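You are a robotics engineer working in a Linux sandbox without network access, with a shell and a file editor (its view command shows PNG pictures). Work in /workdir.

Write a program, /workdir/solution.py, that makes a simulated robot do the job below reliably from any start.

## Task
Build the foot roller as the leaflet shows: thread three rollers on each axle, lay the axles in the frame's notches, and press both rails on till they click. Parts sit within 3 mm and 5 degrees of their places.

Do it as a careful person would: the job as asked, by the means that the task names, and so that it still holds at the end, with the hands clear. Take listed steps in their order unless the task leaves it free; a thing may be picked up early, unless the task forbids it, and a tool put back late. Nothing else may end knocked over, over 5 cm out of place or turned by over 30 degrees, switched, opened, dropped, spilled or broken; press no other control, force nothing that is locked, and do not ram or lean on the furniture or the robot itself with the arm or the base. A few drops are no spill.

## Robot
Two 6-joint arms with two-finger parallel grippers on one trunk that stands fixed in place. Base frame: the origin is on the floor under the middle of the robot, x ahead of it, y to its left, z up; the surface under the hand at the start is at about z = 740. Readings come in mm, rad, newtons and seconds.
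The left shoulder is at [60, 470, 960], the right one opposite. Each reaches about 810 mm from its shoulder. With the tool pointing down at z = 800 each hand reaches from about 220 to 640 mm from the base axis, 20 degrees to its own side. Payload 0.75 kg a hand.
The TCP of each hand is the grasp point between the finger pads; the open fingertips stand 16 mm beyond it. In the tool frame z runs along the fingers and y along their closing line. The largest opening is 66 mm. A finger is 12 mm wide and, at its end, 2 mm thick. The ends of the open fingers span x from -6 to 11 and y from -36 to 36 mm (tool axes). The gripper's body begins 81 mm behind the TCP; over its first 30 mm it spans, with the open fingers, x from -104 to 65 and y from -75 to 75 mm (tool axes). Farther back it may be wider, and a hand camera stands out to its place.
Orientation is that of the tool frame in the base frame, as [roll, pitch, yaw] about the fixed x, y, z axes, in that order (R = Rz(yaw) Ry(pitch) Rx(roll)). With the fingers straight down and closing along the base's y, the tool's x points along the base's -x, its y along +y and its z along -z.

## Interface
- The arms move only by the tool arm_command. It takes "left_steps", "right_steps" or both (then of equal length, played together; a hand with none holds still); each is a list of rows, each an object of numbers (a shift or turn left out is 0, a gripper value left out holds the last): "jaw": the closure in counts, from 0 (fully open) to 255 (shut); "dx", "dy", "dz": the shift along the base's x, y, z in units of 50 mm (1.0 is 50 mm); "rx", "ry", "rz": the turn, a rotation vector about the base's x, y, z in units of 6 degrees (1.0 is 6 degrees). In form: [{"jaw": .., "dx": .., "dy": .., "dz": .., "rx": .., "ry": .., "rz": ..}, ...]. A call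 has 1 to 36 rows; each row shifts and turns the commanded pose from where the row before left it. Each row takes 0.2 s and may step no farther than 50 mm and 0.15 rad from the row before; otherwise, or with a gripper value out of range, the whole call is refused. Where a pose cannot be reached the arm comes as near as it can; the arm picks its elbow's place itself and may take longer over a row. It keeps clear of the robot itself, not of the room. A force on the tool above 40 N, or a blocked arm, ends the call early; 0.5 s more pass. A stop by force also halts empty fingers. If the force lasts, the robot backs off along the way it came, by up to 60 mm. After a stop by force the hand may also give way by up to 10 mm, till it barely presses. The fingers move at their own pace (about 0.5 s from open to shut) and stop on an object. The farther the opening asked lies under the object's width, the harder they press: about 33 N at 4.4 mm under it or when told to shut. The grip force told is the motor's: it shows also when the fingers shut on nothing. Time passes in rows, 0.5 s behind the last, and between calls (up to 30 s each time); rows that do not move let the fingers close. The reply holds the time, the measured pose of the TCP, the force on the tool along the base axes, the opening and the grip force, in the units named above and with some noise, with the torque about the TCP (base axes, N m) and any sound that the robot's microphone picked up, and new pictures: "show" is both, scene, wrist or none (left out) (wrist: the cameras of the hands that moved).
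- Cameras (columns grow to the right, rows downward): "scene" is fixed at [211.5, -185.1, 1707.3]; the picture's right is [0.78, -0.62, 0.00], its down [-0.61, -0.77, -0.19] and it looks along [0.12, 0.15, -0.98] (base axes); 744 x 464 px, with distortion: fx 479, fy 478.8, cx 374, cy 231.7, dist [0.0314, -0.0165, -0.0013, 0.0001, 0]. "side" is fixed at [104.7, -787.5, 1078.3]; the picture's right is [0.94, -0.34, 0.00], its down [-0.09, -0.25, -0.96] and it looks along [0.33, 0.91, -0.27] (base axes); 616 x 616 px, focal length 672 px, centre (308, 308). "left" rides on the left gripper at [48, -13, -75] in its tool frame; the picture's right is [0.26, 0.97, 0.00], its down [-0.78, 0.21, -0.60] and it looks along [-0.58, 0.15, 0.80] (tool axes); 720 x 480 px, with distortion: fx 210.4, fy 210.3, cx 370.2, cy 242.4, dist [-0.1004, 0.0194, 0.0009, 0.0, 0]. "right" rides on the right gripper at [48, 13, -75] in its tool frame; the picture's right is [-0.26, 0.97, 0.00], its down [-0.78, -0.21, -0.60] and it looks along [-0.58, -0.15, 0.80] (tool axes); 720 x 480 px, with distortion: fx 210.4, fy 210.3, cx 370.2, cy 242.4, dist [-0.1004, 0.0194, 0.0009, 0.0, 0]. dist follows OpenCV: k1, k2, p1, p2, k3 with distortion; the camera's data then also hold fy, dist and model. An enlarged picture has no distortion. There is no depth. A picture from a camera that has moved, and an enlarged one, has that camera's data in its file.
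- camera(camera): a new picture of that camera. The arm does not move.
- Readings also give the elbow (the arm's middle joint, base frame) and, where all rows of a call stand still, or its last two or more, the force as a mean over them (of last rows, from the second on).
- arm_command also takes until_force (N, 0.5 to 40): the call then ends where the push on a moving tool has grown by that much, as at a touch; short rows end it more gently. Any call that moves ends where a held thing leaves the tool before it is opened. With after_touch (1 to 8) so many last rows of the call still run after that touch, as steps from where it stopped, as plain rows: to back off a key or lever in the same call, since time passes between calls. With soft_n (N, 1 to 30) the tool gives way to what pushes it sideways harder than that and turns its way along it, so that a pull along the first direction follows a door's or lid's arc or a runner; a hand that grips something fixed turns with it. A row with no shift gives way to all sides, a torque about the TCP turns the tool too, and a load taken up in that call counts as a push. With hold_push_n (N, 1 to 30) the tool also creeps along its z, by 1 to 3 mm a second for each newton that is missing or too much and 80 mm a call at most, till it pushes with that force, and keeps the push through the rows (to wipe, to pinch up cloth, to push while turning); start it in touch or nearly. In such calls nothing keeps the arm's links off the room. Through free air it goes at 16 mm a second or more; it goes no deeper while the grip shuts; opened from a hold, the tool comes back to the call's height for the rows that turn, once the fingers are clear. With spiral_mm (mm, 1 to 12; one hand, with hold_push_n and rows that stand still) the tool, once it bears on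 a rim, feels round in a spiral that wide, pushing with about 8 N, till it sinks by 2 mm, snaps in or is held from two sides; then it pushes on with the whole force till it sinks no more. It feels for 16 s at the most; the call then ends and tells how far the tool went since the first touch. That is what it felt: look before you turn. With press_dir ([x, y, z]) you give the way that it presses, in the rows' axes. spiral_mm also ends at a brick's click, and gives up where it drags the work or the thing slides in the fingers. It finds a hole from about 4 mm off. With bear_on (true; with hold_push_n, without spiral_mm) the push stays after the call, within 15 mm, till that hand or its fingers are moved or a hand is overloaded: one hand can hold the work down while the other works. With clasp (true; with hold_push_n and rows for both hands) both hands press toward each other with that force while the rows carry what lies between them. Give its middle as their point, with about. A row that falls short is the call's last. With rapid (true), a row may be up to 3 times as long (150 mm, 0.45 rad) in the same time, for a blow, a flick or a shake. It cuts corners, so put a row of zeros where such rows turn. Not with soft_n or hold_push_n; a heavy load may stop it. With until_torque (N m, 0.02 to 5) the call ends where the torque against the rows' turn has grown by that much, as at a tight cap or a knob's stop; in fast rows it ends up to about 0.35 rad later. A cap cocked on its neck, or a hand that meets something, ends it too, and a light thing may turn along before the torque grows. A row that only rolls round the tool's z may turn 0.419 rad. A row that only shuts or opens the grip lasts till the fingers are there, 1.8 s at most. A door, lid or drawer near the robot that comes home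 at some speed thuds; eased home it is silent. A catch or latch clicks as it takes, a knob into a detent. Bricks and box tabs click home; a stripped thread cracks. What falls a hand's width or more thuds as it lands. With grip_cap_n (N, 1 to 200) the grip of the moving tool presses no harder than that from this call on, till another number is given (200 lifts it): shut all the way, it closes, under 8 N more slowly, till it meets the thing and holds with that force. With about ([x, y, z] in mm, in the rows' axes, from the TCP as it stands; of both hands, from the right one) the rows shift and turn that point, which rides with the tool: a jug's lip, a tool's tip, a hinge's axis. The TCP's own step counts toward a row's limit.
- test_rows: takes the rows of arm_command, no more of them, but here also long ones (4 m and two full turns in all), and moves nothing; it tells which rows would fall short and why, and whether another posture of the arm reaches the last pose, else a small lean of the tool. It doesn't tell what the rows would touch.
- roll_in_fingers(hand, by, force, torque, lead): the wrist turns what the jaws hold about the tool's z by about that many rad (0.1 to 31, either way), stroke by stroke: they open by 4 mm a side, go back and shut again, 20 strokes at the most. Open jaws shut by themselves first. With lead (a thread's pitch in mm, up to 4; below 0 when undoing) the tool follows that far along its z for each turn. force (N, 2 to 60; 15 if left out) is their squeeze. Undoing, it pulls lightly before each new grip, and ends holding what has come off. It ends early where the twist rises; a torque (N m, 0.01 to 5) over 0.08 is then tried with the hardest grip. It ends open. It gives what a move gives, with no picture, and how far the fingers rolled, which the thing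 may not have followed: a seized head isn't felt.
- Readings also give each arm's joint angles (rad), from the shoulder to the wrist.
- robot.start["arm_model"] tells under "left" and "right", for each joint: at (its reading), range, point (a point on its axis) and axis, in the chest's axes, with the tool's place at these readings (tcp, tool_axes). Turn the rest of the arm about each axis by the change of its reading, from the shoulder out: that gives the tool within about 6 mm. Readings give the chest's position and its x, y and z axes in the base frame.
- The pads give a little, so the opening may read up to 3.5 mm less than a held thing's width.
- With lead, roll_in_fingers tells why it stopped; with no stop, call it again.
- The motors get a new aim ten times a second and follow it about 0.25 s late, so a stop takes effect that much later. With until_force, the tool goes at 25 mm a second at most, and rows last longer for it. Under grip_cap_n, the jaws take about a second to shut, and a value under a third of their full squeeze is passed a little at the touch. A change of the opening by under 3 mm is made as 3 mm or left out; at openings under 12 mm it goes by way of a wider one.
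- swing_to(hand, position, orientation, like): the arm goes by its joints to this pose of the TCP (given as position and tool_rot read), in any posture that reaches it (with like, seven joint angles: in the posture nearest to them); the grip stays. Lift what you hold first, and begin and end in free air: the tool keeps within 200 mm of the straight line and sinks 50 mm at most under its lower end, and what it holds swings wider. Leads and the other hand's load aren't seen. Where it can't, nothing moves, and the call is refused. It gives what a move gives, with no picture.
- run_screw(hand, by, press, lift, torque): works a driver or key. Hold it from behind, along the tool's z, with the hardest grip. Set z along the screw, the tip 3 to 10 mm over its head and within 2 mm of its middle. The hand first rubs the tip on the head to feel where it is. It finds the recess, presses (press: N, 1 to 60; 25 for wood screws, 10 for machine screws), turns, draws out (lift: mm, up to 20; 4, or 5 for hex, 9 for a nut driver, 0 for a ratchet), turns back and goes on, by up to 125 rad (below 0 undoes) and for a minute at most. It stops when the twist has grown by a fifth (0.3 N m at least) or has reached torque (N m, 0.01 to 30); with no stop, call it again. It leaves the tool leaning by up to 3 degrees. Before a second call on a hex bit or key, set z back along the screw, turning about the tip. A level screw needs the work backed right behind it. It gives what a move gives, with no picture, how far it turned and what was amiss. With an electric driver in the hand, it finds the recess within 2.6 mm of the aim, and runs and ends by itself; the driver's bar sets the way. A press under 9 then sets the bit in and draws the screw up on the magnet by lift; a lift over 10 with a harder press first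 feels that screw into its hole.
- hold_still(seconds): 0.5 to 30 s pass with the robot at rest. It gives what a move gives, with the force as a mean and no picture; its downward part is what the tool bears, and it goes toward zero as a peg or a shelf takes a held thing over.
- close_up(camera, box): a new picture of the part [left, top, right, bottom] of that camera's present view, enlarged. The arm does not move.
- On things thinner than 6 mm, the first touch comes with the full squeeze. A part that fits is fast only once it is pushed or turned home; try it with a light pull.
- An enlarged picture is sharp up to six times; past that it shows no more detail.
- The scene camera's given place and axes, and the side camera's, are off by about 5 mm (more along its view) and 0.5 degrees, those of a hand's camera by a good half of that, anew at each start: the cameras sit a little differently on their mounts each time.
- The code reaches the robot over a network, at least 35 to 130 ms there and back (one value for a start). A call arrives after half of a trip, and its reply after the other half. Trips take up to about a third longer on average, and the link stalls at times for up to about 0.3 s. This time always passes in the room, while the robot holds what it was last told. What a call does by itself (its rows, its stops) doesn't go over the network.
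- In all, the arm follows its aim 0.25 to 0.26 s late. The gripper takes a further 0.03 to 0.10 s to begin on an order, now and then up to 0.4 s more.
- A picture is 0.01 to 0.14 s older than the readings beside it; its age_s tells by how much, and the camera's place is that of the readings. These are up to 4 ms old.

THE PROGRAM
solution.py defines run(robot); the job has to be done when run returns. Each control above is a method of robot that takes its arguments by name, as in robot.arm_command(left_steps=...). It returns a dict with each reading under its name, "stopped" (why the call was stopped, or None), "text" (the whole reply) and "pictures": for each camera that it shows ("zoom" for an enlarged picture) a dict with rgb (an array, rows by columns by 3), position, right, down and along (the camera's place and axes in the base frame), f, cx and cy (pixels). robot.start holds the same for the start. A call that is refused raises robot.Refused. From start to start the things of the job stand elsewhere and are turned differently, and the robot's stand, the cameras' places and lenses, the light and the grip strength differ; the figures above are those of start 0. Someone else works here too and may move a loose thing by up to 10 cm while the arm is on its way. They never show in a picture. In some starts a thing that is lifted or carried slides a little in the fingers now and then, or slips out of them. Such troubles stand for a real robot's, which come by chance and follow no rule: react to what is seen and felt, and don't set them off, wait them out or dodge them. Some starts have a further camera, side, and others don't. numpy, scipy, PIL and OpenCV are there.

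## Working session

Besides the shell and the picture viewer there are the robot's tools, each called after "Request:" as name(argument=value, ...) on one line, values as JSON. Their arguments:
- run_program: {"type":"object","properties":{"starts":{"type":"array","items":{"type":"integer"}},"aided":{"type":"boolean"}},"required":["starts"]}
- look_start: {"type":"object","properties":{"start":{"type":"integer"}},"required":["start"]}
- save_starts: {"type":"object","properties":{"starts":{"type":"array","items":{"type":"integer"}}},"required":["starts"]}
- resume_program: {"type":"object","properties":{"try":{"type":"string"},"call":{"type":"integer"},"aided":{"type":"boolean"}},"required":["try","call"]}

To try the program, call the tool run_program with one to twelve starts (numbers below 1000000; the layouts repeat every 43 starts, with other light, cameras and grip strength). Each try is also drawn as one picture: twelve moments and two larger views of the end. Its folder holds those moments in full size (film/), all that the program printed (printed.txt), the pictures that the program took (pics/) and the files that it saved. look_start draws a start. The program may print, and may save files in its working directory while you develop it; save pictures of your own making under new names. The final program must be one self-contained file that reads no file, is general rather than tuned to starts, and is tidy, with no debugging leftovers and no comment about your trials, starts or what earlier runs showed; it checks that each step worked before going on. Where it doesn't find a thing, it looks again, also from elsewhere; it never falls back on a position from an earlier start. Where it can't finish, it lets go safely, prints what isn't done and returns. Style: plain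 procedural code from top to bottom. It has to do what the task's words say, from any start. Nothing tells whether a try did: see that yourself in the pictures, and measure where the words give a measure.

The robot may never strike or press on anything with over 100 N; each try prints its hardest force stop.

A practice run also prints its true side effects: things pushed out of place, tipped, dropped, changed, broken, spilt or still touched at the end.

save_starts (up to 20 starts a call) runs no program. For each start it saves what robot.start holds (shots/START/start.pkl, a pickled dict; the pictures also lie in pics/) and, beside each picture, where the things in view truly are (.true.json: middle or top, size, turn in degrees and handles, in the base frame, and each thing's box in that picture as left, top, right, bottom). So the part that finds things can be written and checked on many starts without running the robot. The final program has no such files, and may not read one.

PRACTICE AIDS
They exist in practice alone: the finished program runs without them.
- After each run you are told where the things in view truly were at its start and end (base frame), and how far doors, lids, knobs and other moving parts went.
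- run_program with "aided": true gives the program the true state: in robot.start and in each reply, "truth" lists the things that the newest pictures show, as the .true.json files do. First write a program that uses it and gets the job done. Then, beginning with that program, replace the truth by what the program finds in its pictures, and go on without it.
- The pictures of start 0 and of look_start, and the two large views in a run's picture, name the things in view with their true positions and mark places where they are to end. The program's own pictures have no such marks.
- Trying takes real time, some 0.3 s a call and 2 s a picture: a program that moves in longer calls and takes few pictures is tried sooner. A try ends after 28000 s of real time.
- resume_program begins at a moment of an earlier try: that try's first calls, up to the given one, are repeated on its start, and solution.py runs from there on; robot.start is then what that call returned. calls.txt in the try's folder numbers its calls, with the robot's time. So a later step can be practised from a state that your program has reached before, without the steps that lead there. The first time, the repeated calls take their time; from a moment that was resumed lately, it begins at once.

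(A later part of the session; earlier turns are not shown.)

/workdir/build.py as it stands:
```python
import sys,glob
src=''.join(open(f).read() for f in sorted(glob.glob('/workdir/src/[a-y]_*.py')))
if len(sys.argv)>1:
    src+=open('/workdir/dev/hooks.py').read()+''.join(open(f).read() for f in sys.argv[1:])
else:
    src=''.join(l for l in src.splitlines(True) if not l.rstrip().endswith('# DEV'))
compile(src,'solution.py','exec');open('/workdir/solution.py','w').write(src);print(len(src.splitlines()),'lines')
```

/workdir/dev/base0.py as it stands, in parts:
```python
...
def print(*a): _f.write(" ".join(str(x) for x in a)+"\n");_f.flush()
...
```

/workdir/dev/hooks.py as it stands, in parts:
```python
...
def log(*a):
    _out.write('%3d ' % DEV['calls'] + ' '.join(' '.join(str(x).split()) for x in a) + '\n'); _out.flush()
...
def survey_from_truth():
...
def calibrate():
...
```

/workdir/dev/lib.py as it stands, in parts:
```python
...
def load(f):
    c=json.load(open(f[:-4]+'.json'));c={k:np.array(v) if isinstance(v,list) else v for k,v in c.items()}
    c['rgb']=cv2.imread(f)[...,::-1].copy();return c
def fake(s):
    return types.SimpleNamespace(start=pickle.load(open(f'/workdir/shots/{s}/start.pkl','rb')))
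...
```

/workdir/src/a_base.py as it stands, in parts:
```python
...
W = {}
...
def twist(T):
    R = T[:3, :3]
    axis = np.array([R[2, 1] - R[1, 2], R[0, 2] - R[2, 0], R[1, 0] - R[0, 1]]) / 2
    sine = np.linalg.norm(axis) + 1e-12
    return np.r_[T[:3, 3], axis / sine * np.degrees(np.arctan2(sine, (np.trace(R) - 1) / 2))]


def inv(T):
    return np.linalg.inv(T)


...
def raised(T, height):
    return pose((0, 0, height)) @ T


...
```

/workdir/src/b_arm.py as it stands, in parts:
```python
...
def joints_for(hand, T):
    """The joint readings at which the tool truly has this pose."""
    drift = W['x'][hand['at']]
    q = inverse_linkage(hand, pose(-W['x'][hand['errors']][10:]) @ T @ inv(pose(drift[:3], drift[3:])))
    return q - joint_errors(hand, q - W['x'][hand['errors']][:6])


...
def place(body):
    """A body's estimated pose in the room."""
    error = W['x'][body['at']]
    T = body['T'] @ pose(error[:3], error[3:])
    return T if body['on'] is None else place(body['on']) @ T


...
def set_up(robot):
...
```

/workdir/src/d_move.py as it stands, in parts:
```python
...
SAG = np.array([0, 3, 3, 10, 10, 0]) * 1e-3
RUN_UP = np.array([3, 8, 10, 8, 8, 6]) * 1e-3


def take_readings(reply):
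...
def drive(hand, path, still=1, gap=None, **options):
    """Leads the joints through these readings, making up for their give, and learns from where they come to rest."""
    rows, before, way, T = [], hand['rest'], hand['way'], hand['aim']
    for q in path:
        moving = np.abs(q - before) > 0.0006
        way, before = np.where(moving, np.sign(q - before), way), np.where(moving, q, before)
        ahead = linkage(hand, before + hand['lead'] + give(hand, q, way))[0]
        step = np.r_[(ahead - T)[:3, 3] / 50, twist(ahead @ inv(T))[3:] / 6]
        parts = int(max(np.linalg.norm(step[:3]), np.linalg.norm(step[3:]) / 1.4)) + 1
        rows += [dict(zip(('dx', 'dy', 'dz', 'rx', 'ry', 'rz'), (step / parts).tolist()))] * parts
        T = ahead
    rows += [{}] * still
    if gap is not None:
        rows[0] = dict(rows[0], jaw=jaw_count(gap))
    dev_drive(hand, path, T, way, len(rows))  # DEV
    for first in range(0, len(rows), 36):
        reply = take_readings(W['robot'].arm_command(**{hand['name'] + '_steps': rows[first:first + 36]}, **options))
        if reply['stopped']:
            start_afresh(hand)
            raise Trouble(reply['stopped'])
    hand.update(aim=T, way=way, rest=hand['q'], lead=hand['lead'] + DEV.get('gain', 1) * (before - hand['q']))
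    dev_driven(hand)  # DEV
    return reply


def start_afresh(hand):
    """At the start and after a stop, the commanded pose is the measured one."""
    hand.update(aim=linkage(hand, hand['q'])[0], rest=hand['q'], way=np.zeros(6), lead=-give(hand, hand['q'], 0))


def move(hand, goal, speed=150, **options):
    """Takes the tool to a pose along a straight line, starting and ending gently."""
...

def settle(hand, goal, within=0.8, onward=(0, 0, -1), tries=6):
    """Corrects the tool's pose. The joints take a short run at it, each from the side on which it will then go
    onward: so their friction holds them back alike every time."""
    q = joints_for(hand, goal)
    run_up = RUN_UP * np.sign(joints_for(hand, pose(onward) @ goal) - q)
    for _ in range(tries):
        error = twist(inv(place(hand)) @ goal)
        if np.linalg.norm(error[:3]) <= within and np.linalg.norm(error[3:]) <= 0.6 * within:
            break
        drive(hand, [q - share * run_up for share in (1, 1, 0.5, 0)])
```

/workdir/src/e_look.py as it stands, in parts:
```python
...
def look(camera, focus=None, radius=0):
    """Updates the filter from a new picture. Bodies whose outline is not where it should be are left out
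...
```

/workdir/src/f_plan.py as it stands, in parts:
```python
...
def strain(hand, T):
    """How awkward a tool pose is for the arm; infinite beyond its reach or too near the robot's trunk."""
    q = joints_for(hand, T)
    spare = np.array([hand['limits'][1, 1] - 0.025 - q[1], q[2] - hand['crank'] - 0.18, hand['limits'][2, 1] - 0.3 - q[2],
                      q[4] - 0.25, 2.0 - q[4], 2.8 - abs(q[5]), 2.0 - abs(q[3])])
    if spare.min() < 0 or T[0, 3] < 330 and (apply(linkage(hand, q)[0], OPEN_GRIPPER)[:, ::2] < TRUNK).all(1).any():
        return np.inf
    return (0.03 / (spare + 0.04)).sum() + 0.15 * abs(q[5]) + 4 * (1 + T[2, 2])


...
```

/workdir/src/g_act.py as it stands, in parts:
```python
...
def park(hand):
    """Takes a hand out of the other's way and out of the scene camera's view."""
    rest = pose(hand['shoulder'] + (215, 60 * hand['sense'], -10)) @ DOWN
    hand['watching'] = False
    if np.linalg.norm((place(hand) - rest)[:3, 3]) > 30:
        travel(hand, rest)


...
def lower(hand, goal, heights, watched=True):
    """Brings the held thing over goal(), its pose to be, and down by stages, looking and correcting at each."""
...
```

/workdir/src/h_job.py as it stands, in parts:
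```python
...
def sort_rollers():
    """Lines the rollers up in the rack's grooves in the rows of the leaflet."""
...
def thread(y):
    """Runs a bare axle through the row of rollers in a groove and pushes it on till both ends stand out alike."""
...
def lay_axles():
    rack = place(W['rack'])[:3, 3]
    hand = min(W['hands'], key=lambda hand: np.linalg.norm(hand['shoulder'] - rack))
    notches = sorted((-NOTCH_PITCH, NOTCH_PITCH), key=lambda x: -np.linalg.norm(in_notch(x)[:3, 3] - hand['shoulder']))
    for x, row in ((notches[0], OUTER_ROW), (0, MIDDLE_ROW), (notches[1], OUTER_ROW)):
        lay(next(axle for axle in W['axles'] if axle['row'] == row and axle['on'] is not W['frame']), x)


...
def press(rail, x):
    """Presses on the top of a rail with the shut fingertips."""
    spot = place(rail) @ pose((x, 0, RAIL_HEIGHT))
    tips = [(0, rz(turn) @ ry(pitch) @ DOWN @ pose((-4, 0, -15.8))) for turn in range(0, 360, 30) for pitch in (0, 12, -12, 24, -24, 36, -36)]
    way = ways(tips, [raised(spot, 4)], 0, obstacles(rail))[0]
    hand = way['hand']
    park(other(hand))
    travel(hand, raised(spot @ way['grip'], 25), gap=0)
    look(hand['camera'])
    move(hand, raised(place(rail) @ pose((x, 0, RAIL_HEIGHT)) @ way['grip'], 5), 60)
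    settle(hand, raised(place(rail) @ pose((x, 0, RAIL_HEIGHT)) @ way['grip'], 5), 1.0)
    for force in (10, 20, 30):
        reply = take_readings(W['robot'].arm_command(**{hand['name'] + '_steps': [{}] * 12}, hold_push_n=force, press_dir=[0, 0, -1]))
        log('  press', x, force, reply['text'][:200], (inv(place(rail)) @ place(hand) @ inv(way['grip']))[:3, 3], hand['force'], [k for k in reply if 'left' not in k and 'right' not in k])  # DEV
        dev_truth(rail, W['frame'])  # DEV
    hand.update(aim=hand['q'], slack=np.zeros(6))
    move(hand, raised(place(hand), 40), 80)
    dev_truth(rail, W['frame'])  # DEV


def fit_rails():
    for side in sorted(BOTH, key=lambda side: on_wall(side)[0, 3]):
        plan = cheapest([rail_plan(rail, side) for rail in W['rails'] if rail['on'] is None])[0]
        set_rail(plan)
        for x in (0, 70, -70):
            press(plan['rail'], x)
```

```bash
cd /workdir && cat dev/hooks.py dev/x6.py
```

```text
# ---- dev hooks
import pickle, time, traceback, copy
np.set_printoptions(precision=1, suppress=True, linewidth=200)
_out = open('out.txt', 'w')
DEV = dict(n=0, calls=0, truth=[], save=True)
def log(*a):
    _out.write('%3d ' % DEV['calls'] + ' '.join(' '.join(str(x).split()) for x in a) + '\n'); _out.flush()
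class Spy:
    def __init__(s, robot):
        s.robot = robot; s.start = robot.start; s.Refused = robot.Refused
    def __getattr__(s, k):
        def f(**a):
            r = getattr(s.robot, k)(**a); DEV['calls'] += 1; DEV['truth'] = r.get('truth') or []
            if r.get('stopped'): log('STOP', r['stopped'])
            for w in ('click', 'thud', 'sound', 'slid', 'left the'):
                for l in r['text'].splitlines():
                    if w in l.lower(): log('TEXT', l[:200])
            return r
        return f
def dev_before(picture, camera):
    DEV['snap'] = pickle.dumps(({k: v for k, v in W.items() if k not in ('robot', 'last')}, camera['name']))  if DEV.get('snaps') else None
def dev_after(picture, camera, bodies, shown, matched):
    DEV['n'] += 1
    log('  look', DEV['n'], camera['name'], 'f%d' % picture['f'], ' '.join('%s:%d/%d' % (b['name'][:2], m, s) for b, s, m in zip(bodies, shown, matched) if s > 0))
    if DEV['save'] and shown.sum():
        o, m, e, z = W['last']; s = 1.5
        im = cv2.resize(cv2.convertScaleAbs(picture['rgb'][..., ::-1], alpha=1.3), None, fx=s, fy=s, interpolation=cv2.INTER_CUBIC)
        for u, h in zip(o['pixels'], m): cv2.circle(im, tuple(int(v) for v in ((u + .5) * s - .5) * 16), 18, (0, 255, 0) if h else (0, 0, 255), -1, cv2.LINE_AA, 4)
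        cv2.imwrite('look%03d.jpg' % DEV['n'], im, [1, 88])
    if DEV['snap']: open('look%03d.pkl' % DEV['n'], 'wb').write(pickle.dumps((DEV['snap'], {k: v for k, v in picture.items() if k != 'features'})))
def dev_done(picture, camera): pass
TRUE_NAME = {'frame': 'roller frame', 'rail': 'keeper rail', 'axle': 'roller axle', 'ribbed': 'ribbed roller', 'knobbly': 'knobbly roller', 'smooth': 'smooth roller'}
def dev_truth(*bodies):
    if not DEV['truth']: W['robot'].camera(camera='scene')
    for b in bodies:
        T = place(b); p = apply(T, (0, 0, {'frame': 26, 'rail': 7}.get(b['name'], 0)))
        c = [t for t in DEV['truth'] if t['name'] == TRUE_NAME[b['name']]]
        if c:
            t = min(c, key=lambda t: np.linalg.norm(t['centre'] - p))
            log('  TRUE', b['name'], t['centre'], t['yaw'], t['tilt'], 'est-true', p - t['centre'], 'hd %.1f pitch %.1f' % (heading(T), np.degrees(np.arcsin(T[2, 0]))))
        else: log('  TRUE', b['name'], 'not in view', p)
def survey_from_truth():
    T = list({(t['name'], tuple(t['centre'])): t for c in ('scene', 'left', 'right') for t in W['robot'].camera(camera=c)['truth']}.values())
    get = lambda n: [t for t in T if t['name'] == n]
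    flat = (1, 1, .3, .1, .1, .5)
    f = get('roller frame')[0]; W['frame'] = add_body('frame', FRAME, pose(f['centre'][:2] + [TABLE], (0, 0, f['yaw'])), flat)
    sm = get('smooth roller')[0]['centre']; o = np.array([sm[0] - 508, sm[1] - 225, 0])
    W['rack'] = add_body('rack', RACK, pose(o + [430, 155, TABLE]), (.3, .3, .2, .05, .05, .1))
    W['stand'] = add_body('stand', STAND, pose(o + [420, -270, TABLE]), flat)
    W['rails'] = [add_body('rail', RAIL, pose(t['centre'][:2] + [TABLE], (0, 0, t['yaw'])), flat, width=16, load=.03) for t in get('keeper rail')]
    W['axles'] = [add_body('axle', AXLE, pose(t['centre']), (1, 1, .5, .01, .2, .3), row=None, width=8, load=.06) for t in get('roller axle')]
    W['rollers'] = [add_body(t['name'].split()[0], ROLLERS[t['name'].split()[0]], inv(place(W['rack'])) @ pose(t['centre']), (1, .2, .2, .01, .2, .2), W['rack'], width=40, load=.03) for t in T if t['name'].endswith(' roller')]
def dev_plan(thing, plan):
    d = lambda w, T: str(w['hand']['name']) + str(attitude(w['hand'], T @ w['grip']).round()) + ' off %.0f' % (w['grip'] @ [4, 0, 8, 1])[0]
    log('PLAN', thing['name'], 'cost %.1f' % plan['cost'], 'take', d(plan['take'], plan['take']['spot']), 'put', d(plan['put'], plan['put']['spot']), *(('give', d(plan['take'], plan['given']), d(plan['put'], plan['taken'])) if 'given' in plan else ()))
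def calibrate():
    for hand in W['hands']:
        p = place(W['rack'] if hand['name'] == 'left' else W['stand'])[:3, 3] * .65 + .35 * place(W['frame'])[:3, 3]
        b = bearing(hand, p)
        for back, z, turn, lean, pitch in ((60, 220, 0, 0, -10), (60, 150, 50, 0, 0), (90, 150, -50, 15, -15), (80, 130, 0, -20, -10)):
            T = pose(p + (0, 0, z)) @ rz(b) @ pose((-back, 0, 0)) @ ry(pitch) @ rx(lean) @ rz(turn) @ DOWN
            for k in range(20):
                if strain(hand, T) < np.inf: break
                T = pose(apply(rz(b), (-15, 0, 0))) @ T
            move(hand, T); look(hand['camera'])
        log('errors', np.degrees(W['x'][hand['errors']][:6]), 1e3 * W['x'][hand['errors']][6:10], W['x'][hand['errors']][10:], W['x'][hand['camera']['at']])
        park(hand)
def run(robot):
    try: main(Spy(robot))
    except Exception: log(traceback.format_exc()); print(traceback.format_exc()[-300:])
    pickle.dump(DEV['drives'], open('drives.pkl', 'wb'))
def dev_held(reply):
    for h in W['hands']:
        b = h['held']
        if b is not None and b['on'] is h and reply.get('truth'):
            T = place(b); p = apply(T, (0, 0, {'frame': 26, 'rail': 7}.get(b['name'], 0)))
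            c = [t for t in reply['truth'] if t['name'] == TRUE_NAME[b['name']]]
            if c:
                t = min(c, key=lambda t: np.linalg.norm(t['centre'] - p))
                log('    HELD', b['name'], 't %.0f' % reply['time'], apply(inv(place(h)), t['centre']), 'tilt', t['tilt'], 'est-true', p - t['centre'], 'pitch %.1f' % np.degrees(np.arcsin(T[2, 0])), 'gap', h['gap'])
DEV['drives'] = []
def dev_drive(hand, path, T, way, rows):
    DEV['drives'].append(dict(n=DEV['calls'] + 1, hand=hand['name'], q0=hand['q'], aim0=inverse_linkage(hand, hand['aim']), path=np.array(path), aim=inverse_linkage(hand, T), way=way, rows=rows, load=hand['load'], tau=weight_torques(hand, path[-1])))
def dev_driven(hand):
    DEV['drives'][-1].update(q=hand['q'], force=hand['force'])
def main(robot):
    set_up(robot); L, R = W['hands']
    park(L); park(R); survey_from_truth(); calibrate()
    look(W['scene'], place(W['rack'])[:3, 3], 150); look(W['scene'], place(W['frame'])[:3, 3], 150)
    for y in sort_rollers(): thread(y)
    lay_axles(); fit_rails()
    park(L); park(R)
```

```bash
cd /workdir && python3 tab.py; ls runs; ls runs/023_start1 | head -20; cat dev/lib.py dev/ortho.py mont.py
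```

```text
0 [508,225,768] rkkkkrrrs F [([440,-75],-93)] R [([236,-214],-84),([303,-134],85)] A [420,-231] L []  True [212,-185,1707] 479
1 [508,225,768] rkkkkrrrs F [([465,-80],-90)] R [([286,-113],-99),([349,-174],85)] A [420,-231] L [[689,-50]]  True [407,-95,1727] 451
2 [558,275,768] rkkkkrrrs F [([509,-47],-99)] R [([288,53],-87),([377,-54],-86)] A [470,-181] L [] {'star knob'} True [661,95,1683] 593
3 [458,175,768] rkkkkrrrs F [([399,-149],-90)] R [([251,-390],128),([231,-173],-108)] A [370,-281] L [[625,-129]]  True [-48,-156,1696] 617
4 [558,325,768] rkkkkrrrs F [([501,26],-92)] R [([302,136],-97),([367,14],-78)] A [470,-131] L []  True [213,-122,1692] 490
5 [558,325,768] rkkkkrrrs F [([503,19],-89)] R [([335,-26],95),([384,47],87)] A [470,-131] L []  True [255,-42,1715] 617
6 [558,275,768] rkkkkrrrs F [([522,-44],-91)] R [([292,15],94),([380,-81],-78)] A [470,-181] L []  True [228,-173,1691] 487
7 [558,275,768] rkkkkrrrs F [([500,-43],-90)] R [([316,302],77),([363,-100],85)] A [470,-181] L []  True [637,-160,1708] 510
8 [558,275,768] rkkkkrrrs F [([516,-48],-92)] R [([326,11],-87),([386,-41],-90)] A [470,-181] L []  True [89,-266,2008] 617
9 [608,375,768] rkkkkrrrs F [([561,61],-88)] R [([354,49],-100),([408,0],88)] A [520,-81] L [] {'star knob'} True [518,-8,1722] 506
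10 [558,175,768] rkkkkrrrs F [([521,-116],-90)] R [([366,-129],115),([333,-288],37)] A [470,-281] L []  True [632,-102,1697] 566
11 [508,225,768] rkkkkrrrs F [([465,-80],-90)] R [([263,-219],-113),([375,43],180)] A [420,-231] L []  True [528,228,1661] 520
12 [608,375,768] rkkkkrrrs F [([553,53],-98)] R [([376,-4],108),([359,313],-96)] A [520,-81] L []  True [140,-89,2034] 617
13 [558,275,768] rkkkkrrrs F [([497,-47],-88)] R [([309,-48],-76),([373,-28],-90)] A [470,-181] L []  True [258,-197,1692] 479
14 [608,225,768] rkkkkrrrs F [([556,-72],-91)] R [([351,198],-105),([406,-99],-93)] A [520,-231] L []  True [643,-34,1730] 566
15 [608,225,768] rkkkkrrrs F [([560,-85],-102)] R [([329,-141],99),([403,-120],-95)] A [520,-231] L [] {'cover plate'} True [144,340,1876] 617
16 [508,225,768] rkkkkrrrs F [([455,-96],-100)] R [([277,-144],86),([324,-78],-89)] A [420,-231] L []  True [75,-101,1682] 582
17 [508,225,768] rkkkkrrrs F [([461,-96],-91)] R [([258,136],107),([276,-79],-74)] A [420,-231] L []  True [161,-264,1679] 497
18 [558,275,768] rkkkkrrrs F [([494,-40],-87)] R [([306,110],107),([372,-30],-88)] A [470,-181] L [] {'star knob'} True [221,-165,1692] 489
19 [458,175,768] rkkkkrrrs F [([414,-123],-87)] R [([212,-184],92),([268,-119],-87)] A [370,-281] L [[622,-65]]  True [148,-78,1724] 576
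20 [558,275,768] rkkkkrrrs F [([499,-16],-93)] R [([329,-179],90),([383,-37],-91)] A [470,-181] L [] {'star knob'} True [646,-151,1669] 486
21 [558,275,768] rkkkkrrrs F [([517,-25],-91)] R [([289,190],91),([340,-133],100)] A [470,-181] L []  True [103,-99,1673] 572
22 [558,325,768] rkkkkrrrs F [([518,9],-89)] R [([306,175],-72),([341,-25],-49)] A [470,-131] L [] {'star knob'} True [244,-116,1703] 482
23 [508,225,768] rkkkkrrrs F [([461,-101],2)] R [([237,-37],92),([327,-69],-92)] A [420,-231] L []  True [47,-375,1994] 617
24 [558,275,768] rkkkkrrrs F [([499,-26],-86)] R [([306,16],80),([362,-21],-93)] A [470,-181] L []  True [234,-157,1701] 577
25 [558,225,768] rkkkkrrrs F [([511,-85],-94)] R [([605,-352],-109),([330,-152],76)] A [470,-231] L [] {'cover plate'} True [606,88,2008] 617
26 [508,225,768] rkkkkrrrs F [([465,-80],-90)] R [([255,4],80),([318,-149],-91)] A [420,-231] L [[675,-66]]  True [649,12,1672] 553
27 [558,275,768] rkkkkrrrs F [([522,-38],-91)] R [([286,240],104),([348,-50],60)] A [470,-181] L []  True [241,-127,1721] 617
28 [608,225,768] rkkkkrrrs F [([566,-68],-93)] R [([352,87],-105),([360,-230],101)] A [520,-231] L []  True [265,-274,1670] 472
29 [558,275,768] rkkkkrrrs F [([491,-36],-100)] R [([312,112],110),([387,-291],-9)] A [470,-181] L []  True [236,-54,1723] 617
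30 [558,275,768] rkkkkrrrs F [([531,-33],-93)] R [([306,46],83),([348,-171],53)] A [470,-181] L [] {'star knob'} True [563,52,1714] 476
31 [558,275,768] rkkkkrrrs F [([518,-42],-87)] R [([315,-89],-80),([305,172],97)] A [470,-181] L []  True [112,-94,1676] 588
32 [608,325,768] rkkkkrrrs F [([534,19],-177)] R [([373,-116],-86),([327,-25],91)] A [520,-131] L []  True [224,277,1672] 561
33 [508,225,768] rkkkkrrrs F [([454,-69],-91)] R [([252,-138],-84),([321,-107],-89)] A [420,-231] L []  True [204,-102,1717] 536
34 [558,275,768] rkkkkrrrs F [([475,-38],-101)] R [([331,-66],-91),([270,69],83)] A [470,-181] L []  True [144,-154,1672] 498
35 [558,275,768] rkkkkrrrs F [([509,-36],-90)] R [([315,32],-100),([527,-293],-160)] A [470,-181] L []  True [437,-138,1792] 512
36 [608,375,768] rkkkkrrrs F [([561,75],-89)] R [([358,84],-106),([421,85],-91)] A [520,-81] L []  True [307,-110,1689] 571
37 [608,175,768] rkkkkrrrs F [([565,-96],0)] R [([360,103],106),([402,-125],-101)] A [520,-281] L [] {'pulley wheel'} True [86,292,1868] 521
38 [558,275,768] rkkkkrrrs F [([516,-47],-91)] R [([352,313],90),([350,-33],-92)] A [470,-181] L [] {'star knob'} True [519,-69,1756] 463
39 [558,225,768] rkkkkrrrs F [([525,-91],-90)] R [([302,-16],-82),([376,-75],-73)] A [470,-231] L [] {'star knob'} True [565,-214,1693] 470
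40 [508,225,768] rkkkkrrrs F [([463,-83],-95)] R [([249,-196],-90),([301,-106],-95)] A [420,-231] L [[670,-42]]  True [451,133,1711] 456
41 [558,275,768] rkkkkrrrs F [([504,-44],-177)] R [([326,81],-90),([375,-54],-90)] A [470,-181] L [] {'star knob'} True [238,-223,1682] 571
42 [558,275,768] rkkkkrrrs F [([482,-34],176)] R [([348,-119],-88),([269,111],-94)] A [470,-181] L [] {'star knob'} True [606,49,1704] 565
43 [508,225,768] rkkkkrrrs F [([440,-75],-93)] R [([236,-214],-84),([303,-134],85)] A [420,-231] L []  True [-48,-101,2012] 617
44 [508,225,768] rkkkkrrrs F [([465,-80],-90)] R [([286,-113],-99),([349,-174],85)] A [420,-231] L [] {'star knob'} True [458,11,1723] 512
45 [558,275,768] rkkkkrrrs F [([509,-47],-99)] R [([288,53],-87),([377,-54],-86)] A [470,-181] L []  True [338,-141,1715] 490
004_start2
005_start2
006_start1
006_start3
006_start7
007_start1
008_start0
009_start1
010_start1
011_start1
012_start1
013_start1
013_start4
014_start1
015_start1
016_start1
017_start1
018_start1
019_start1
020_start1
021_start1
022_start1
023_start1
calls.txt
drives.pkl
film
film.png
out.txt
pics
printed.txt
solution.py
import sys,glob,pickle,json,time,types
for f in sorted(glob.glob('/workdir/src/[a-y]_*.py')): exec(compile(open(f).read(),f,'exec'))
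np.set_printoptions(precision=2,suppress=True,linewidth=170)
def load(f):
    c=json.load(open(f[:-4]+'.json'));c={k:np.array(v) if isinstance(v,list) else v for k,v in c.items()}
    c['rgb']=cv2.imread(f)[...,::-1].copy();return c
def fake(s):
    return types.SimpleNamespace(start=pickle.load(open(f'/workdir/shots/{s}/start.pkl','rb')))
def truth(s):
    return list({(t['name'],tuple(t['centre'])):t for f in glob.glob(f'/workdir/shots/{s}/pics/*.true.json') for t in json.load(open(f))['things']}.values())
def views(run):
    L=pickle.load(open(run+'/log.pkl','rb'));files={}
    for f in sorted(glob.glob(run+'/pics/*.png')):
        if '/000_' not in f:files.setdefault(f.split('_')[-1][:-4],[]).append(f)
    for n,tag,r,pics,cmd in L:
        for k in pics: yield n,tag,k,r,files[k].pop(0)
def overlay(c,s=2):
    o,m,e,z=W['last'];im=cv2.resize(cv2.convertScaleAbs(c['rgb'][...,::-1],alpha=1.3),None,fx=s,fy=s,interpolation=cv2.INTER_CUBIC)
    for u,h in zip(o['pixels'],m):cv2.circle(im,tuple(int(v) for v in ((u+.5)*s-.5)*16),20,(0,255,0) if h else (0,0,255),-1,cv2.LINE_AA,4)
    return im
import sys,json,numpy as np,cv2
def load(f):
    c=json.load(open(f[:-4]+'.json'));c={k:np.array(v) if isinstance(v,list) else v for k,v in c.items()}
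    c['rgb']=cv2.imread(f)[...,::-1].copy();return c
def proj(c,P):
    d=np.asarray(P,float)-c['position'];z=d@c['along'];x=d@c['right']/z;y=d@c['down']/z
    if 'dist' in c:
        k1,k2,p1,p2,k3=c['dist'];r=x*x+y*y;s=1+k1*r+k2*r*r+k3*r**3
        x,y=x*s+2*p1*x*y+p2*(r+2*x*x),y*s+p1*(r+2*y*y)+2*p2*x*y
    return np.stack([x*c['f']+c['cx'],y*c.get('fy',c['f'])+c['cy']],-1)
def ortho(c,ctr,z,hx,hy,s=6,grid=10):
    ys=ctr[1]+hy-np.arange(int(2*hy*s))/s;xs=ctr[0]+hx-np.arange(int(2*hx*s))/s
    X,Y=np.meshgrid(xs,ys,indexing='ij');u=proj(c,np.stack([X,Y,X*0+z],-1)).astype(np.float32)-0.5
    im=cv2.remap(c['rgb'],u[...,0],u[...,1],cv2.INTER_CUBIC)[...,::-1].copy()
    im=cv2.convertScaleAbs(im,alpha=1.5)
    for v in range(-int(hy//grid)*grid,int(hy),grid):
        px=int((hy-v)*s);cv2.line(im,(px,0),(px,12),(0,255,255));cv2.putText(im,str(v),(px-10,24),0,.35,(0,255,255))
        for w in range(-int(hx//grid)*grid,int(hx),grid): cv2.circle(im,(px,int((hx-w)*s)),1,(0,255,255),-1)
    for w in range(-int(hx//grid)*grid,int(hx),grid):
        cv2.putText(im,str(w),(0,int((hx-w)*s)+4),0,.35,(0,255,255))
    return im
if __name__=='__main__':
    a=[float(x) for x in sys.argv[3:]]
    cv2.imwrite(sys.argv[2],ortho(load(sys.argv[1]),a[:2],*a[2:]))
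import sys
from PIL import Image, ImageDraw
def mont(files,cols,out='/tmp/m.png',scale=1.0):
    ims=[Image.open(f).convert('RGB') for f in files]
    if scale!=1: ims=[im.resize((int(im.width*scale),int(im.height*scale)),Image.LANCZOS) for im in ims]
    W=max(i.width for i in ims);H=max(i.height for i in ims)
    rows=(len(ims)+cols-1)//cols
    m=Image.new('RGB',(W*cols,H*rows))
    for i,im in enumerate(ims):
        ImageDraw.Draw(im).text((3,3),files[i].split('/')[-1],fill=(255,255,0))
        m.paste(im,((i%cols)*W,(i//cols)*H))
    m.save(out)
if __name__=='__main__':
    mont(sys.argv[4:],int(sys.argv[2]),sys.argv[1],float(sys.argv[3]))
```

View /workdir/start0/pics/000_scene.png

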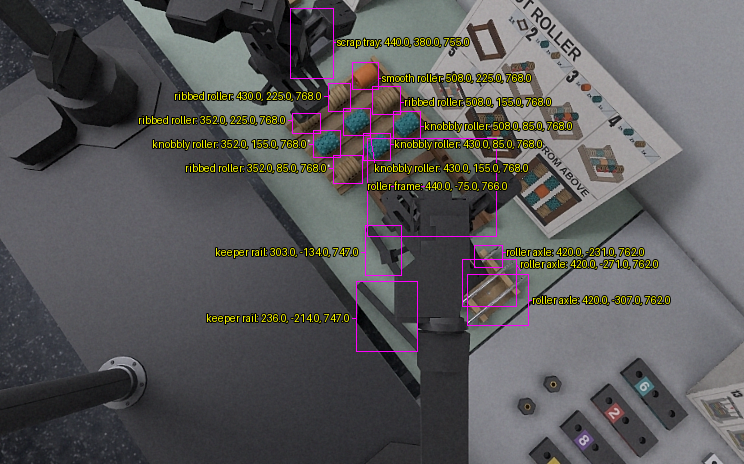

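View /workdir/start0/pics/000_side.png

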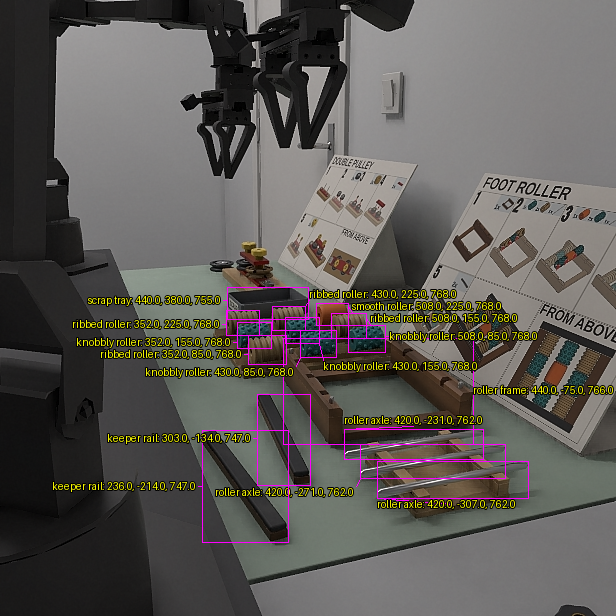

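```bash
cd /workdir && head -5 runs/019_start1/calls.txt | cut -c1-200; tail -3 runs/019_start1/calls.txt | cut -c1-200; grep -n -i "press\|down\|TEXT" runs/019_start1/out.txt | cut -c1-330 | tail -30; cat runs/019_start1/printed.txt | head -20; python3 - <<'E'
exec(open('dev/lib.py').read())
DEV={}
set_up(fake(0)); h=W['hands'][0]; print({k:h[k] for k in ('upper','fore','wrist','crank','shoulder','limits')})
E
```

```text
1 3.5 s arm_command
2 6.7 s arm_command
3 6.8 s camera
4 6.9 s camera
5 7.0 s camera
600 764.5 s arm_command
601 767.5 s arm_command
602 769.3 s arm_command
410:459 down [-0.8 -9.4 5.5 -0.7 -0.2 -0.3]
466:511 down [-0.6 0.3 0.2 -0.2 0.1 -0. ]
518:554 down [ 2.7 -4.4 4.3 -0.7 -0.7 -0.2]
554:587 down 7 [-1.1 0.6 9.1 0.2 0.2 -0. ] [0. 0.4 2.9]
556:588 down 4 [-0. -0.5 4.5 -0.1 -0. -0.2] [-4.9 -5.4 6.3]
558:589 down 1 [-0.1 -0.4 4.2 -0.1 -0. -0.2] [-8.2 -9.2 9.8]
564:599 press 0 10 time: 761.5 left_position: [273.2, 402.2, 952.5] left_tool_rot: [-3.059, -0.045, -3.122] left_ft_force: [-3.5, -0.2, -1.2] left_mean force: [-4.39, 0.28, -1.88] left_moment: [0.03, -0.22, 0.01] left_f [-1.7 2.1 13.9] [-6.3 -6.1 12.8] ['stopped', 'text', 'time', 'chest position', 'chest axes', 'truth', 'picture
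567:600 press 0 20 time: 764.5 left_position: [273.4, 402.1, 952.6] left_tool_rot: [-3.059, -0.045, -3.122] left_ft_force: [-4.0, 0.1, -0.9] left_mean force: [-3.67, 0.18, -1.48] left_moment: [0.03, -0.19, -0.01] left_f [-2.1 3. 13.4] [-8.4 -8.2 21.4] ['stopped', 'text', 'time', 'chest position', 'chest axes', 'truth', 'pictures
570:601 press 0 30 time: 767.5 left_position: [273.7, 402.1, 952.6] left_tool_rot: [-3.059, -0.045, -3.121] left_ft_force: [-3.6, -0.1, -0.2] left_mean force: [-3.31, 0.07, -1.12] left_moment: [0.01, -0.16, -0.04] left_ [-2.2 3.7 13.6] [ -8.9 -10.4 33.1] ['stopped', 'text', 'time', 'chest position', 'chest axes', 'truth', 'pictu
573:602 Traceback (most recent call last): File "solution.py", line 1181, in run try: main(Spy(robot)) ~~~~^^^^^^^^^^^^ File "solution.py", line 1203, in main lay_axles(); fit_rails() ~~~~~~~~~^^ File "solution.py", line 1110, in fit_rails press(plan['rail'], x) ~~~~~^^^^^^^^^^^^^^^^^ File "solution.py", line 1101, in press move
ution.py", line 1101, in press
    move(hand, raised(place(hand), 40), 80)
    ~~~~^^^^^^^^^^^^^^^^^^^^^^^^^^^^^^^^^^^
  File "solution.py", line 544, in move
    raise Trouble(f"the {hand['name']} hand did not get where it was sent")
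<run_path>.Trouble: the right hand did not get where it was sent

{'upper': np.float64(305.8497016509907), 'fore': np.float64(300.00134999696246), 'wrist': np.float64(199.72315839681687), 'crank': np.float64(0.19570963657694143), 'shoulder': array([ 59.9, 470. , 960.2]), 'limits': array([[-3.05,  3.05],
       [-1.82,  1.22],
       [ 0.03,  3.11],
       [-3.05,  3.05],
       [-1.83,  2.2 ],
       [-3.05,  3.05]])}
```

```bash
cd /workdir && python3 - <<'E'
import re
p='src/d_move.py'; s=open(p).read()
s=s.replace("RUN_UP = np.array([3, 8, 10, 8, 8, 6]) * 1e-3\n","")
s=s.replace("DEV.get('gain', 1) *","0.7 *")
i=s.index('def settle')
s=s[:i]+'''def settle(hand, goal, within=1.0, tries=5):
    """Corrects the tool's pose till it is near enough; its height matters less than its place on the plan."""
    for _ in range(tries):
        error = np.r_[(goal - place(hand))[:3, 3], twist(inv(place(hand)) @ goal)[3:]]
        if np.linalg.norm(error * (1, 1, 0.5, 1.2, 1.2, 1.2)) <= within:
            break
        drive(hand, [joints_for(hand, goal)])
'''
open(p,'w').write(s)
p='src/f_plan.py'; s=open(p).read()
s=s.replace("return (0.03 / (spare + 0.04)).sum() + 0.15 * abs(q[5]) + 4 * (1 + T[2, 2])","return (0.03 / (spare + 0.04)).sum() + 12 * max(0.7 - spare[1], 0) ** 2 + 0.15 * abs(q[5]) + 4 * (1 + T[2, 2])")
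open(p,'w').write(s)
p='src/h_job.py'; s=open(p).read()
s=s.replace("""    hand.update(aim=hand['q'], slack=np.zeros(6))
    move(hand, raised(place(hand), 40), 80)
""","""    take_readings(W['robot'].arm_command(**{hand['name'] + '_steps': [{'dz': 0.3}] * 5 + [{}]}))
    start_afresh(hand)
""")
s=s.replace("reply['text'][:200], ","").replace(", [k for k in reply if 'left' not in k and 'right' not in k])",")")
s=s.replace("    for force in (10, 20, 30):","    for force in (8, 15, 22, 30):")
open(p,'w').write(s)
p='dev/hooks.py'; s=open(p).read()
s=s.replace("""            for w in ('click', 'thud', 'sound', 'slid', 'left the'):
                for l in r['text'].splitlines():
                    if w in l.lower(): log('TEXT', l[:200])
""","""            for l in r['text'].splitlines():
                if not l.startswith(('left_', 'right_', 'time:', 'chest ')) and k not in ('camera', 'close_up'): log('TEXT', l[:300], [x for x in r if not x.startswith(('left_', 'right_', 'chest ')) and x not in ('stopped', 'text', 'time', 'truth', 'pictures')])
""")
s+='''
def dev_ckpt(name):
    log('CKPT', name)
    pickle.dump(({k: v for k, v in W.items() if k not in ('robot', 'last')}, DEV['calls'], DEV['n']), open('ck_%s_%d.pkl' % (name, DEV['calls']), 'wb'))
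def dev_resume(robot, path):
    w, DEV['calls'], DEV['n'] = pickle.load(open(path, 'rb')); W.clear(); W.update(w, robot=robot)
'''
open(p,'w').write(s)
E
cat > dev/x6.py <<'E'
def main(robot):
    set_up(robot); L, R = W['hands']
    park(L); park(R); survey_from_truth(); calibrate()
    look(W['scene'], place(W['rack'])[:3, 3], 150); look(W['scene'], place(W['frame'])[:3, 3], 150)
    dev_ckpt('cal')
    rows = sort_rollers(); dev_ckpt('sorted')
    for y in rows: thread(y)
    dev_ckpt('threaded')
    lay_axles(); dev_ckpt('laid')
    fit_rails()
    park(L); park(R)
E
python3 build.py dev/x6.py
```

```text
1221 lines
```

Request:
run_program(starts=[0,1], aided=true)

```text
start 0: the program ran to its end; ended at 743 s after 576 calls; force stops 1, the hardest at 40 N; side effects: none; picture: runs/024_start0/film.png
truly, at the start (base frame, mm): roller frame middle [440.0, -75.0, 766.0], turned -93.0 degrees; roller axle middle [420.0, -231.0, 762.0], turned -90.0 degrees; ribbed roller middle [352.0, 225.0, 768.0], turned -90.0 degrees; knobbly roller middle [352.0, 155.0, 768.0], turned -90.0 degrees; ribbed roller middle [430.0, 225.0, 768.0], turned -90.0 degrees; roller axle middle [420.0, -271.0, 762.0], turned -90.0 degrees; knobbly roller middle [430.0, 155.0, 768.0], turned -90.0 degrees; smooth roller middle [508.0, 225.0, 768.0], turned -90.0 degrees; knobbly roller middle [430.0, 85.0, 768.0], turned -90.0 degrees; roller axle middle [420.0, -307.0, 762.0], turned -90.0 degrees; ribbed roller middle [508.0, 155.0, 768.0], turned -90.0 degrees; knobbly roller middle [508.0, 85.0, 768.0], turned -90.0 degrees; ribbed roller middle [352.0, 85.0, 768.0], turned -90.0 degrees; keeper rail middle [236.0, -214.0, 747.0], turned -84.0 degrees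; keeper rail middle [303.0, -134.0, 747.0], turned 85.0 degrees; scrap tray middle [440.0, 380.0, 755.0], turned -88.0 degrees
truly, at the end (base frame, mm): roller frame middle [440.0, -73.0, 766.0], turned -94.0 degrees; roller axle middle [438.0, -129.0, 779.0], turned -94.0 degrees; ribbed roller middle [392.0, -126.0, 778.0], turned -94.0 degrees; knobbly roller middle [443.0, -18.0, 778.0], turned -94.0 degrees; ribbed roller middle [489.0, -21.0, 778.0], turned -94.0 degrees; roller axle middle [443.0, -18.0, 779.0], turned -94.0 degrees; knobbly roller middle [438.0, -129.0, 778.0], turned -94.0 degrees; smooth roller middle [441.0, -74.0, 778.0], turned -94.0 degrees; knobbly roller middle [395.0, -71.0, 778.0], turned -94.0 degrees; roller axle middle [441.0, -74.0, 779.0], turned -94.0 degrees; ribbed roller middle [484.0, -132.0, 778.0], turned -94.0 degrees; knobbly roller middle [487.0, -77.0, 778.0], turned -94.0 degrees; ribbed roller middle [397.0, -15.0, 778.0], turned -94.0 degrees; keeper rail middle [236.0, -214.0, 747.0], turned -84.0 degrees; keeper rail middle [362.0, -68.0, 792.0], turned 86.0 degrees; scrap tray middle [440.0, 380.0, 755.0], turned -88.0 degrees
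 in fit_rails
    set_rail(plan)
    ~~~~~~~~^^^^^^
  File "solution.py", line 1078, in set_rail
    hand = fetch(rail, plan)
  File "solution.py", line 854, in fetch
    raise Trouble(f"the {thing['name']} cannot be brought to its place")
<run_path>.Trouble: the rail cannot be brought to its place

start 1: the program ran to its end; ended at 544 s after 412 calls; force stops 0; side effects: none; picture: runs/024_start1/film.png
truly, at the start (base frame, mm): roller frame middle [465.0, -80.0, 766.0], turned -90.0 degrees; roller axle middle [420.0, -231.0, 762.0], turned -90.0 degrees; ribbed roller middle [352.0, 225.0, 768.0], turned -90.0 degrees; knobbly roller middle [352.0, 155.0, 768.0], turned -90.0 degrees; ribbed roller middle [430.0, 225.0, 768.0], turned -90.0 degrees; roller axle middle [420.0, -271.0, 762.0], turned -90.0 degrees; knobbly roller middle [430.0, 155.0, 768.0], turned -90.0 degrees; smooth roller middle [508.0, 225.0, 768.0], turned -90.0 degrees; knobbly roller middle [430.0, 85.0, 768.0], turned -90.0 degrees; roller axle middle [420.0, -307.0, 762.0], turned -90.0 degrees; ribbed roller middle [508.0, 155.0, 768.0], turned -90.0 degrees; knobbly roller middle [508.0, 85.0, 768.0], turned -90.0 degrees; ribbed roller middle [352.0, 85.0, 768.0], turned -90.0 degrees; keeper rail middle [286.0, -113.0, 747.0], turned -99.0 degrees; keeper rail middle [349.0, -174.0, 747.0], turned 85.0 degrees; leaflet middle [689.0, -50.0, 873.0], turned -89.0 degrees
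truly, at the end (base frame, mm): roller frame middle [465.0, -80.0, 766.0], turned -90.0 degrees; roller axle middle [476.0, 155.0, 768.0], turned -91.0 degrees; ribbed roller middle [429.0, 155.0, 769.0], turned -90.0 degrees; knobbly roller middle [476.0, 225.0, 768.0], turned -90.0 degrees; ribbed roller middle [522.0, 225.0, 768.0], turned -90.0 degrees; roller axle middle [477.0, 225.0, 767.0], turned -90.0 degrees; knobbly roller middle [475.0, 155.0, 768.0], turned -90.0 degrees; smooth roller middle [476.0, 85.0, 768.0], turned -90.0 degrees; knobbly roller middle [430.0, 85.0, 768.0], turned -90.0 degrees; roller axle middle [477.0, 85.0, 767.0], turned -90.0 degrees; ribbed roller middle [522.0, 155.0, 768.0], turned -90.0 degrees; knobbly roller middle [522.0, 85.0, 768.0], turned -90.0 degrees; ribbed roller middle [430.0, 225.0, 768.0], turned -90.0 degrees; keeper rail middle [286.0, -113.0, 747.0], turned -99.0 degrees; keeper rail middle [349.0, -174.0, 747.0], turned 85.0 degrees; star knob middle [335.0, -495.0, 750.0], turned 90.0 degrees

    ~~~~~^^^^^^^^^^^^^^^^^^^^^^^^^^^^^^^^^^^^^^^^^^^^^^^^^^^^^^^^^^^^^^^^^^^^^^^^^^^^^^^^^^^^^^^^^
  File "solution.py", line 533, in drive
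    raise Trouble(reply['stopped'])
<run_path>.Trouble: stopped in row 7 (left hand): the held thing left the tool; the commanded pose is now the measured one
```

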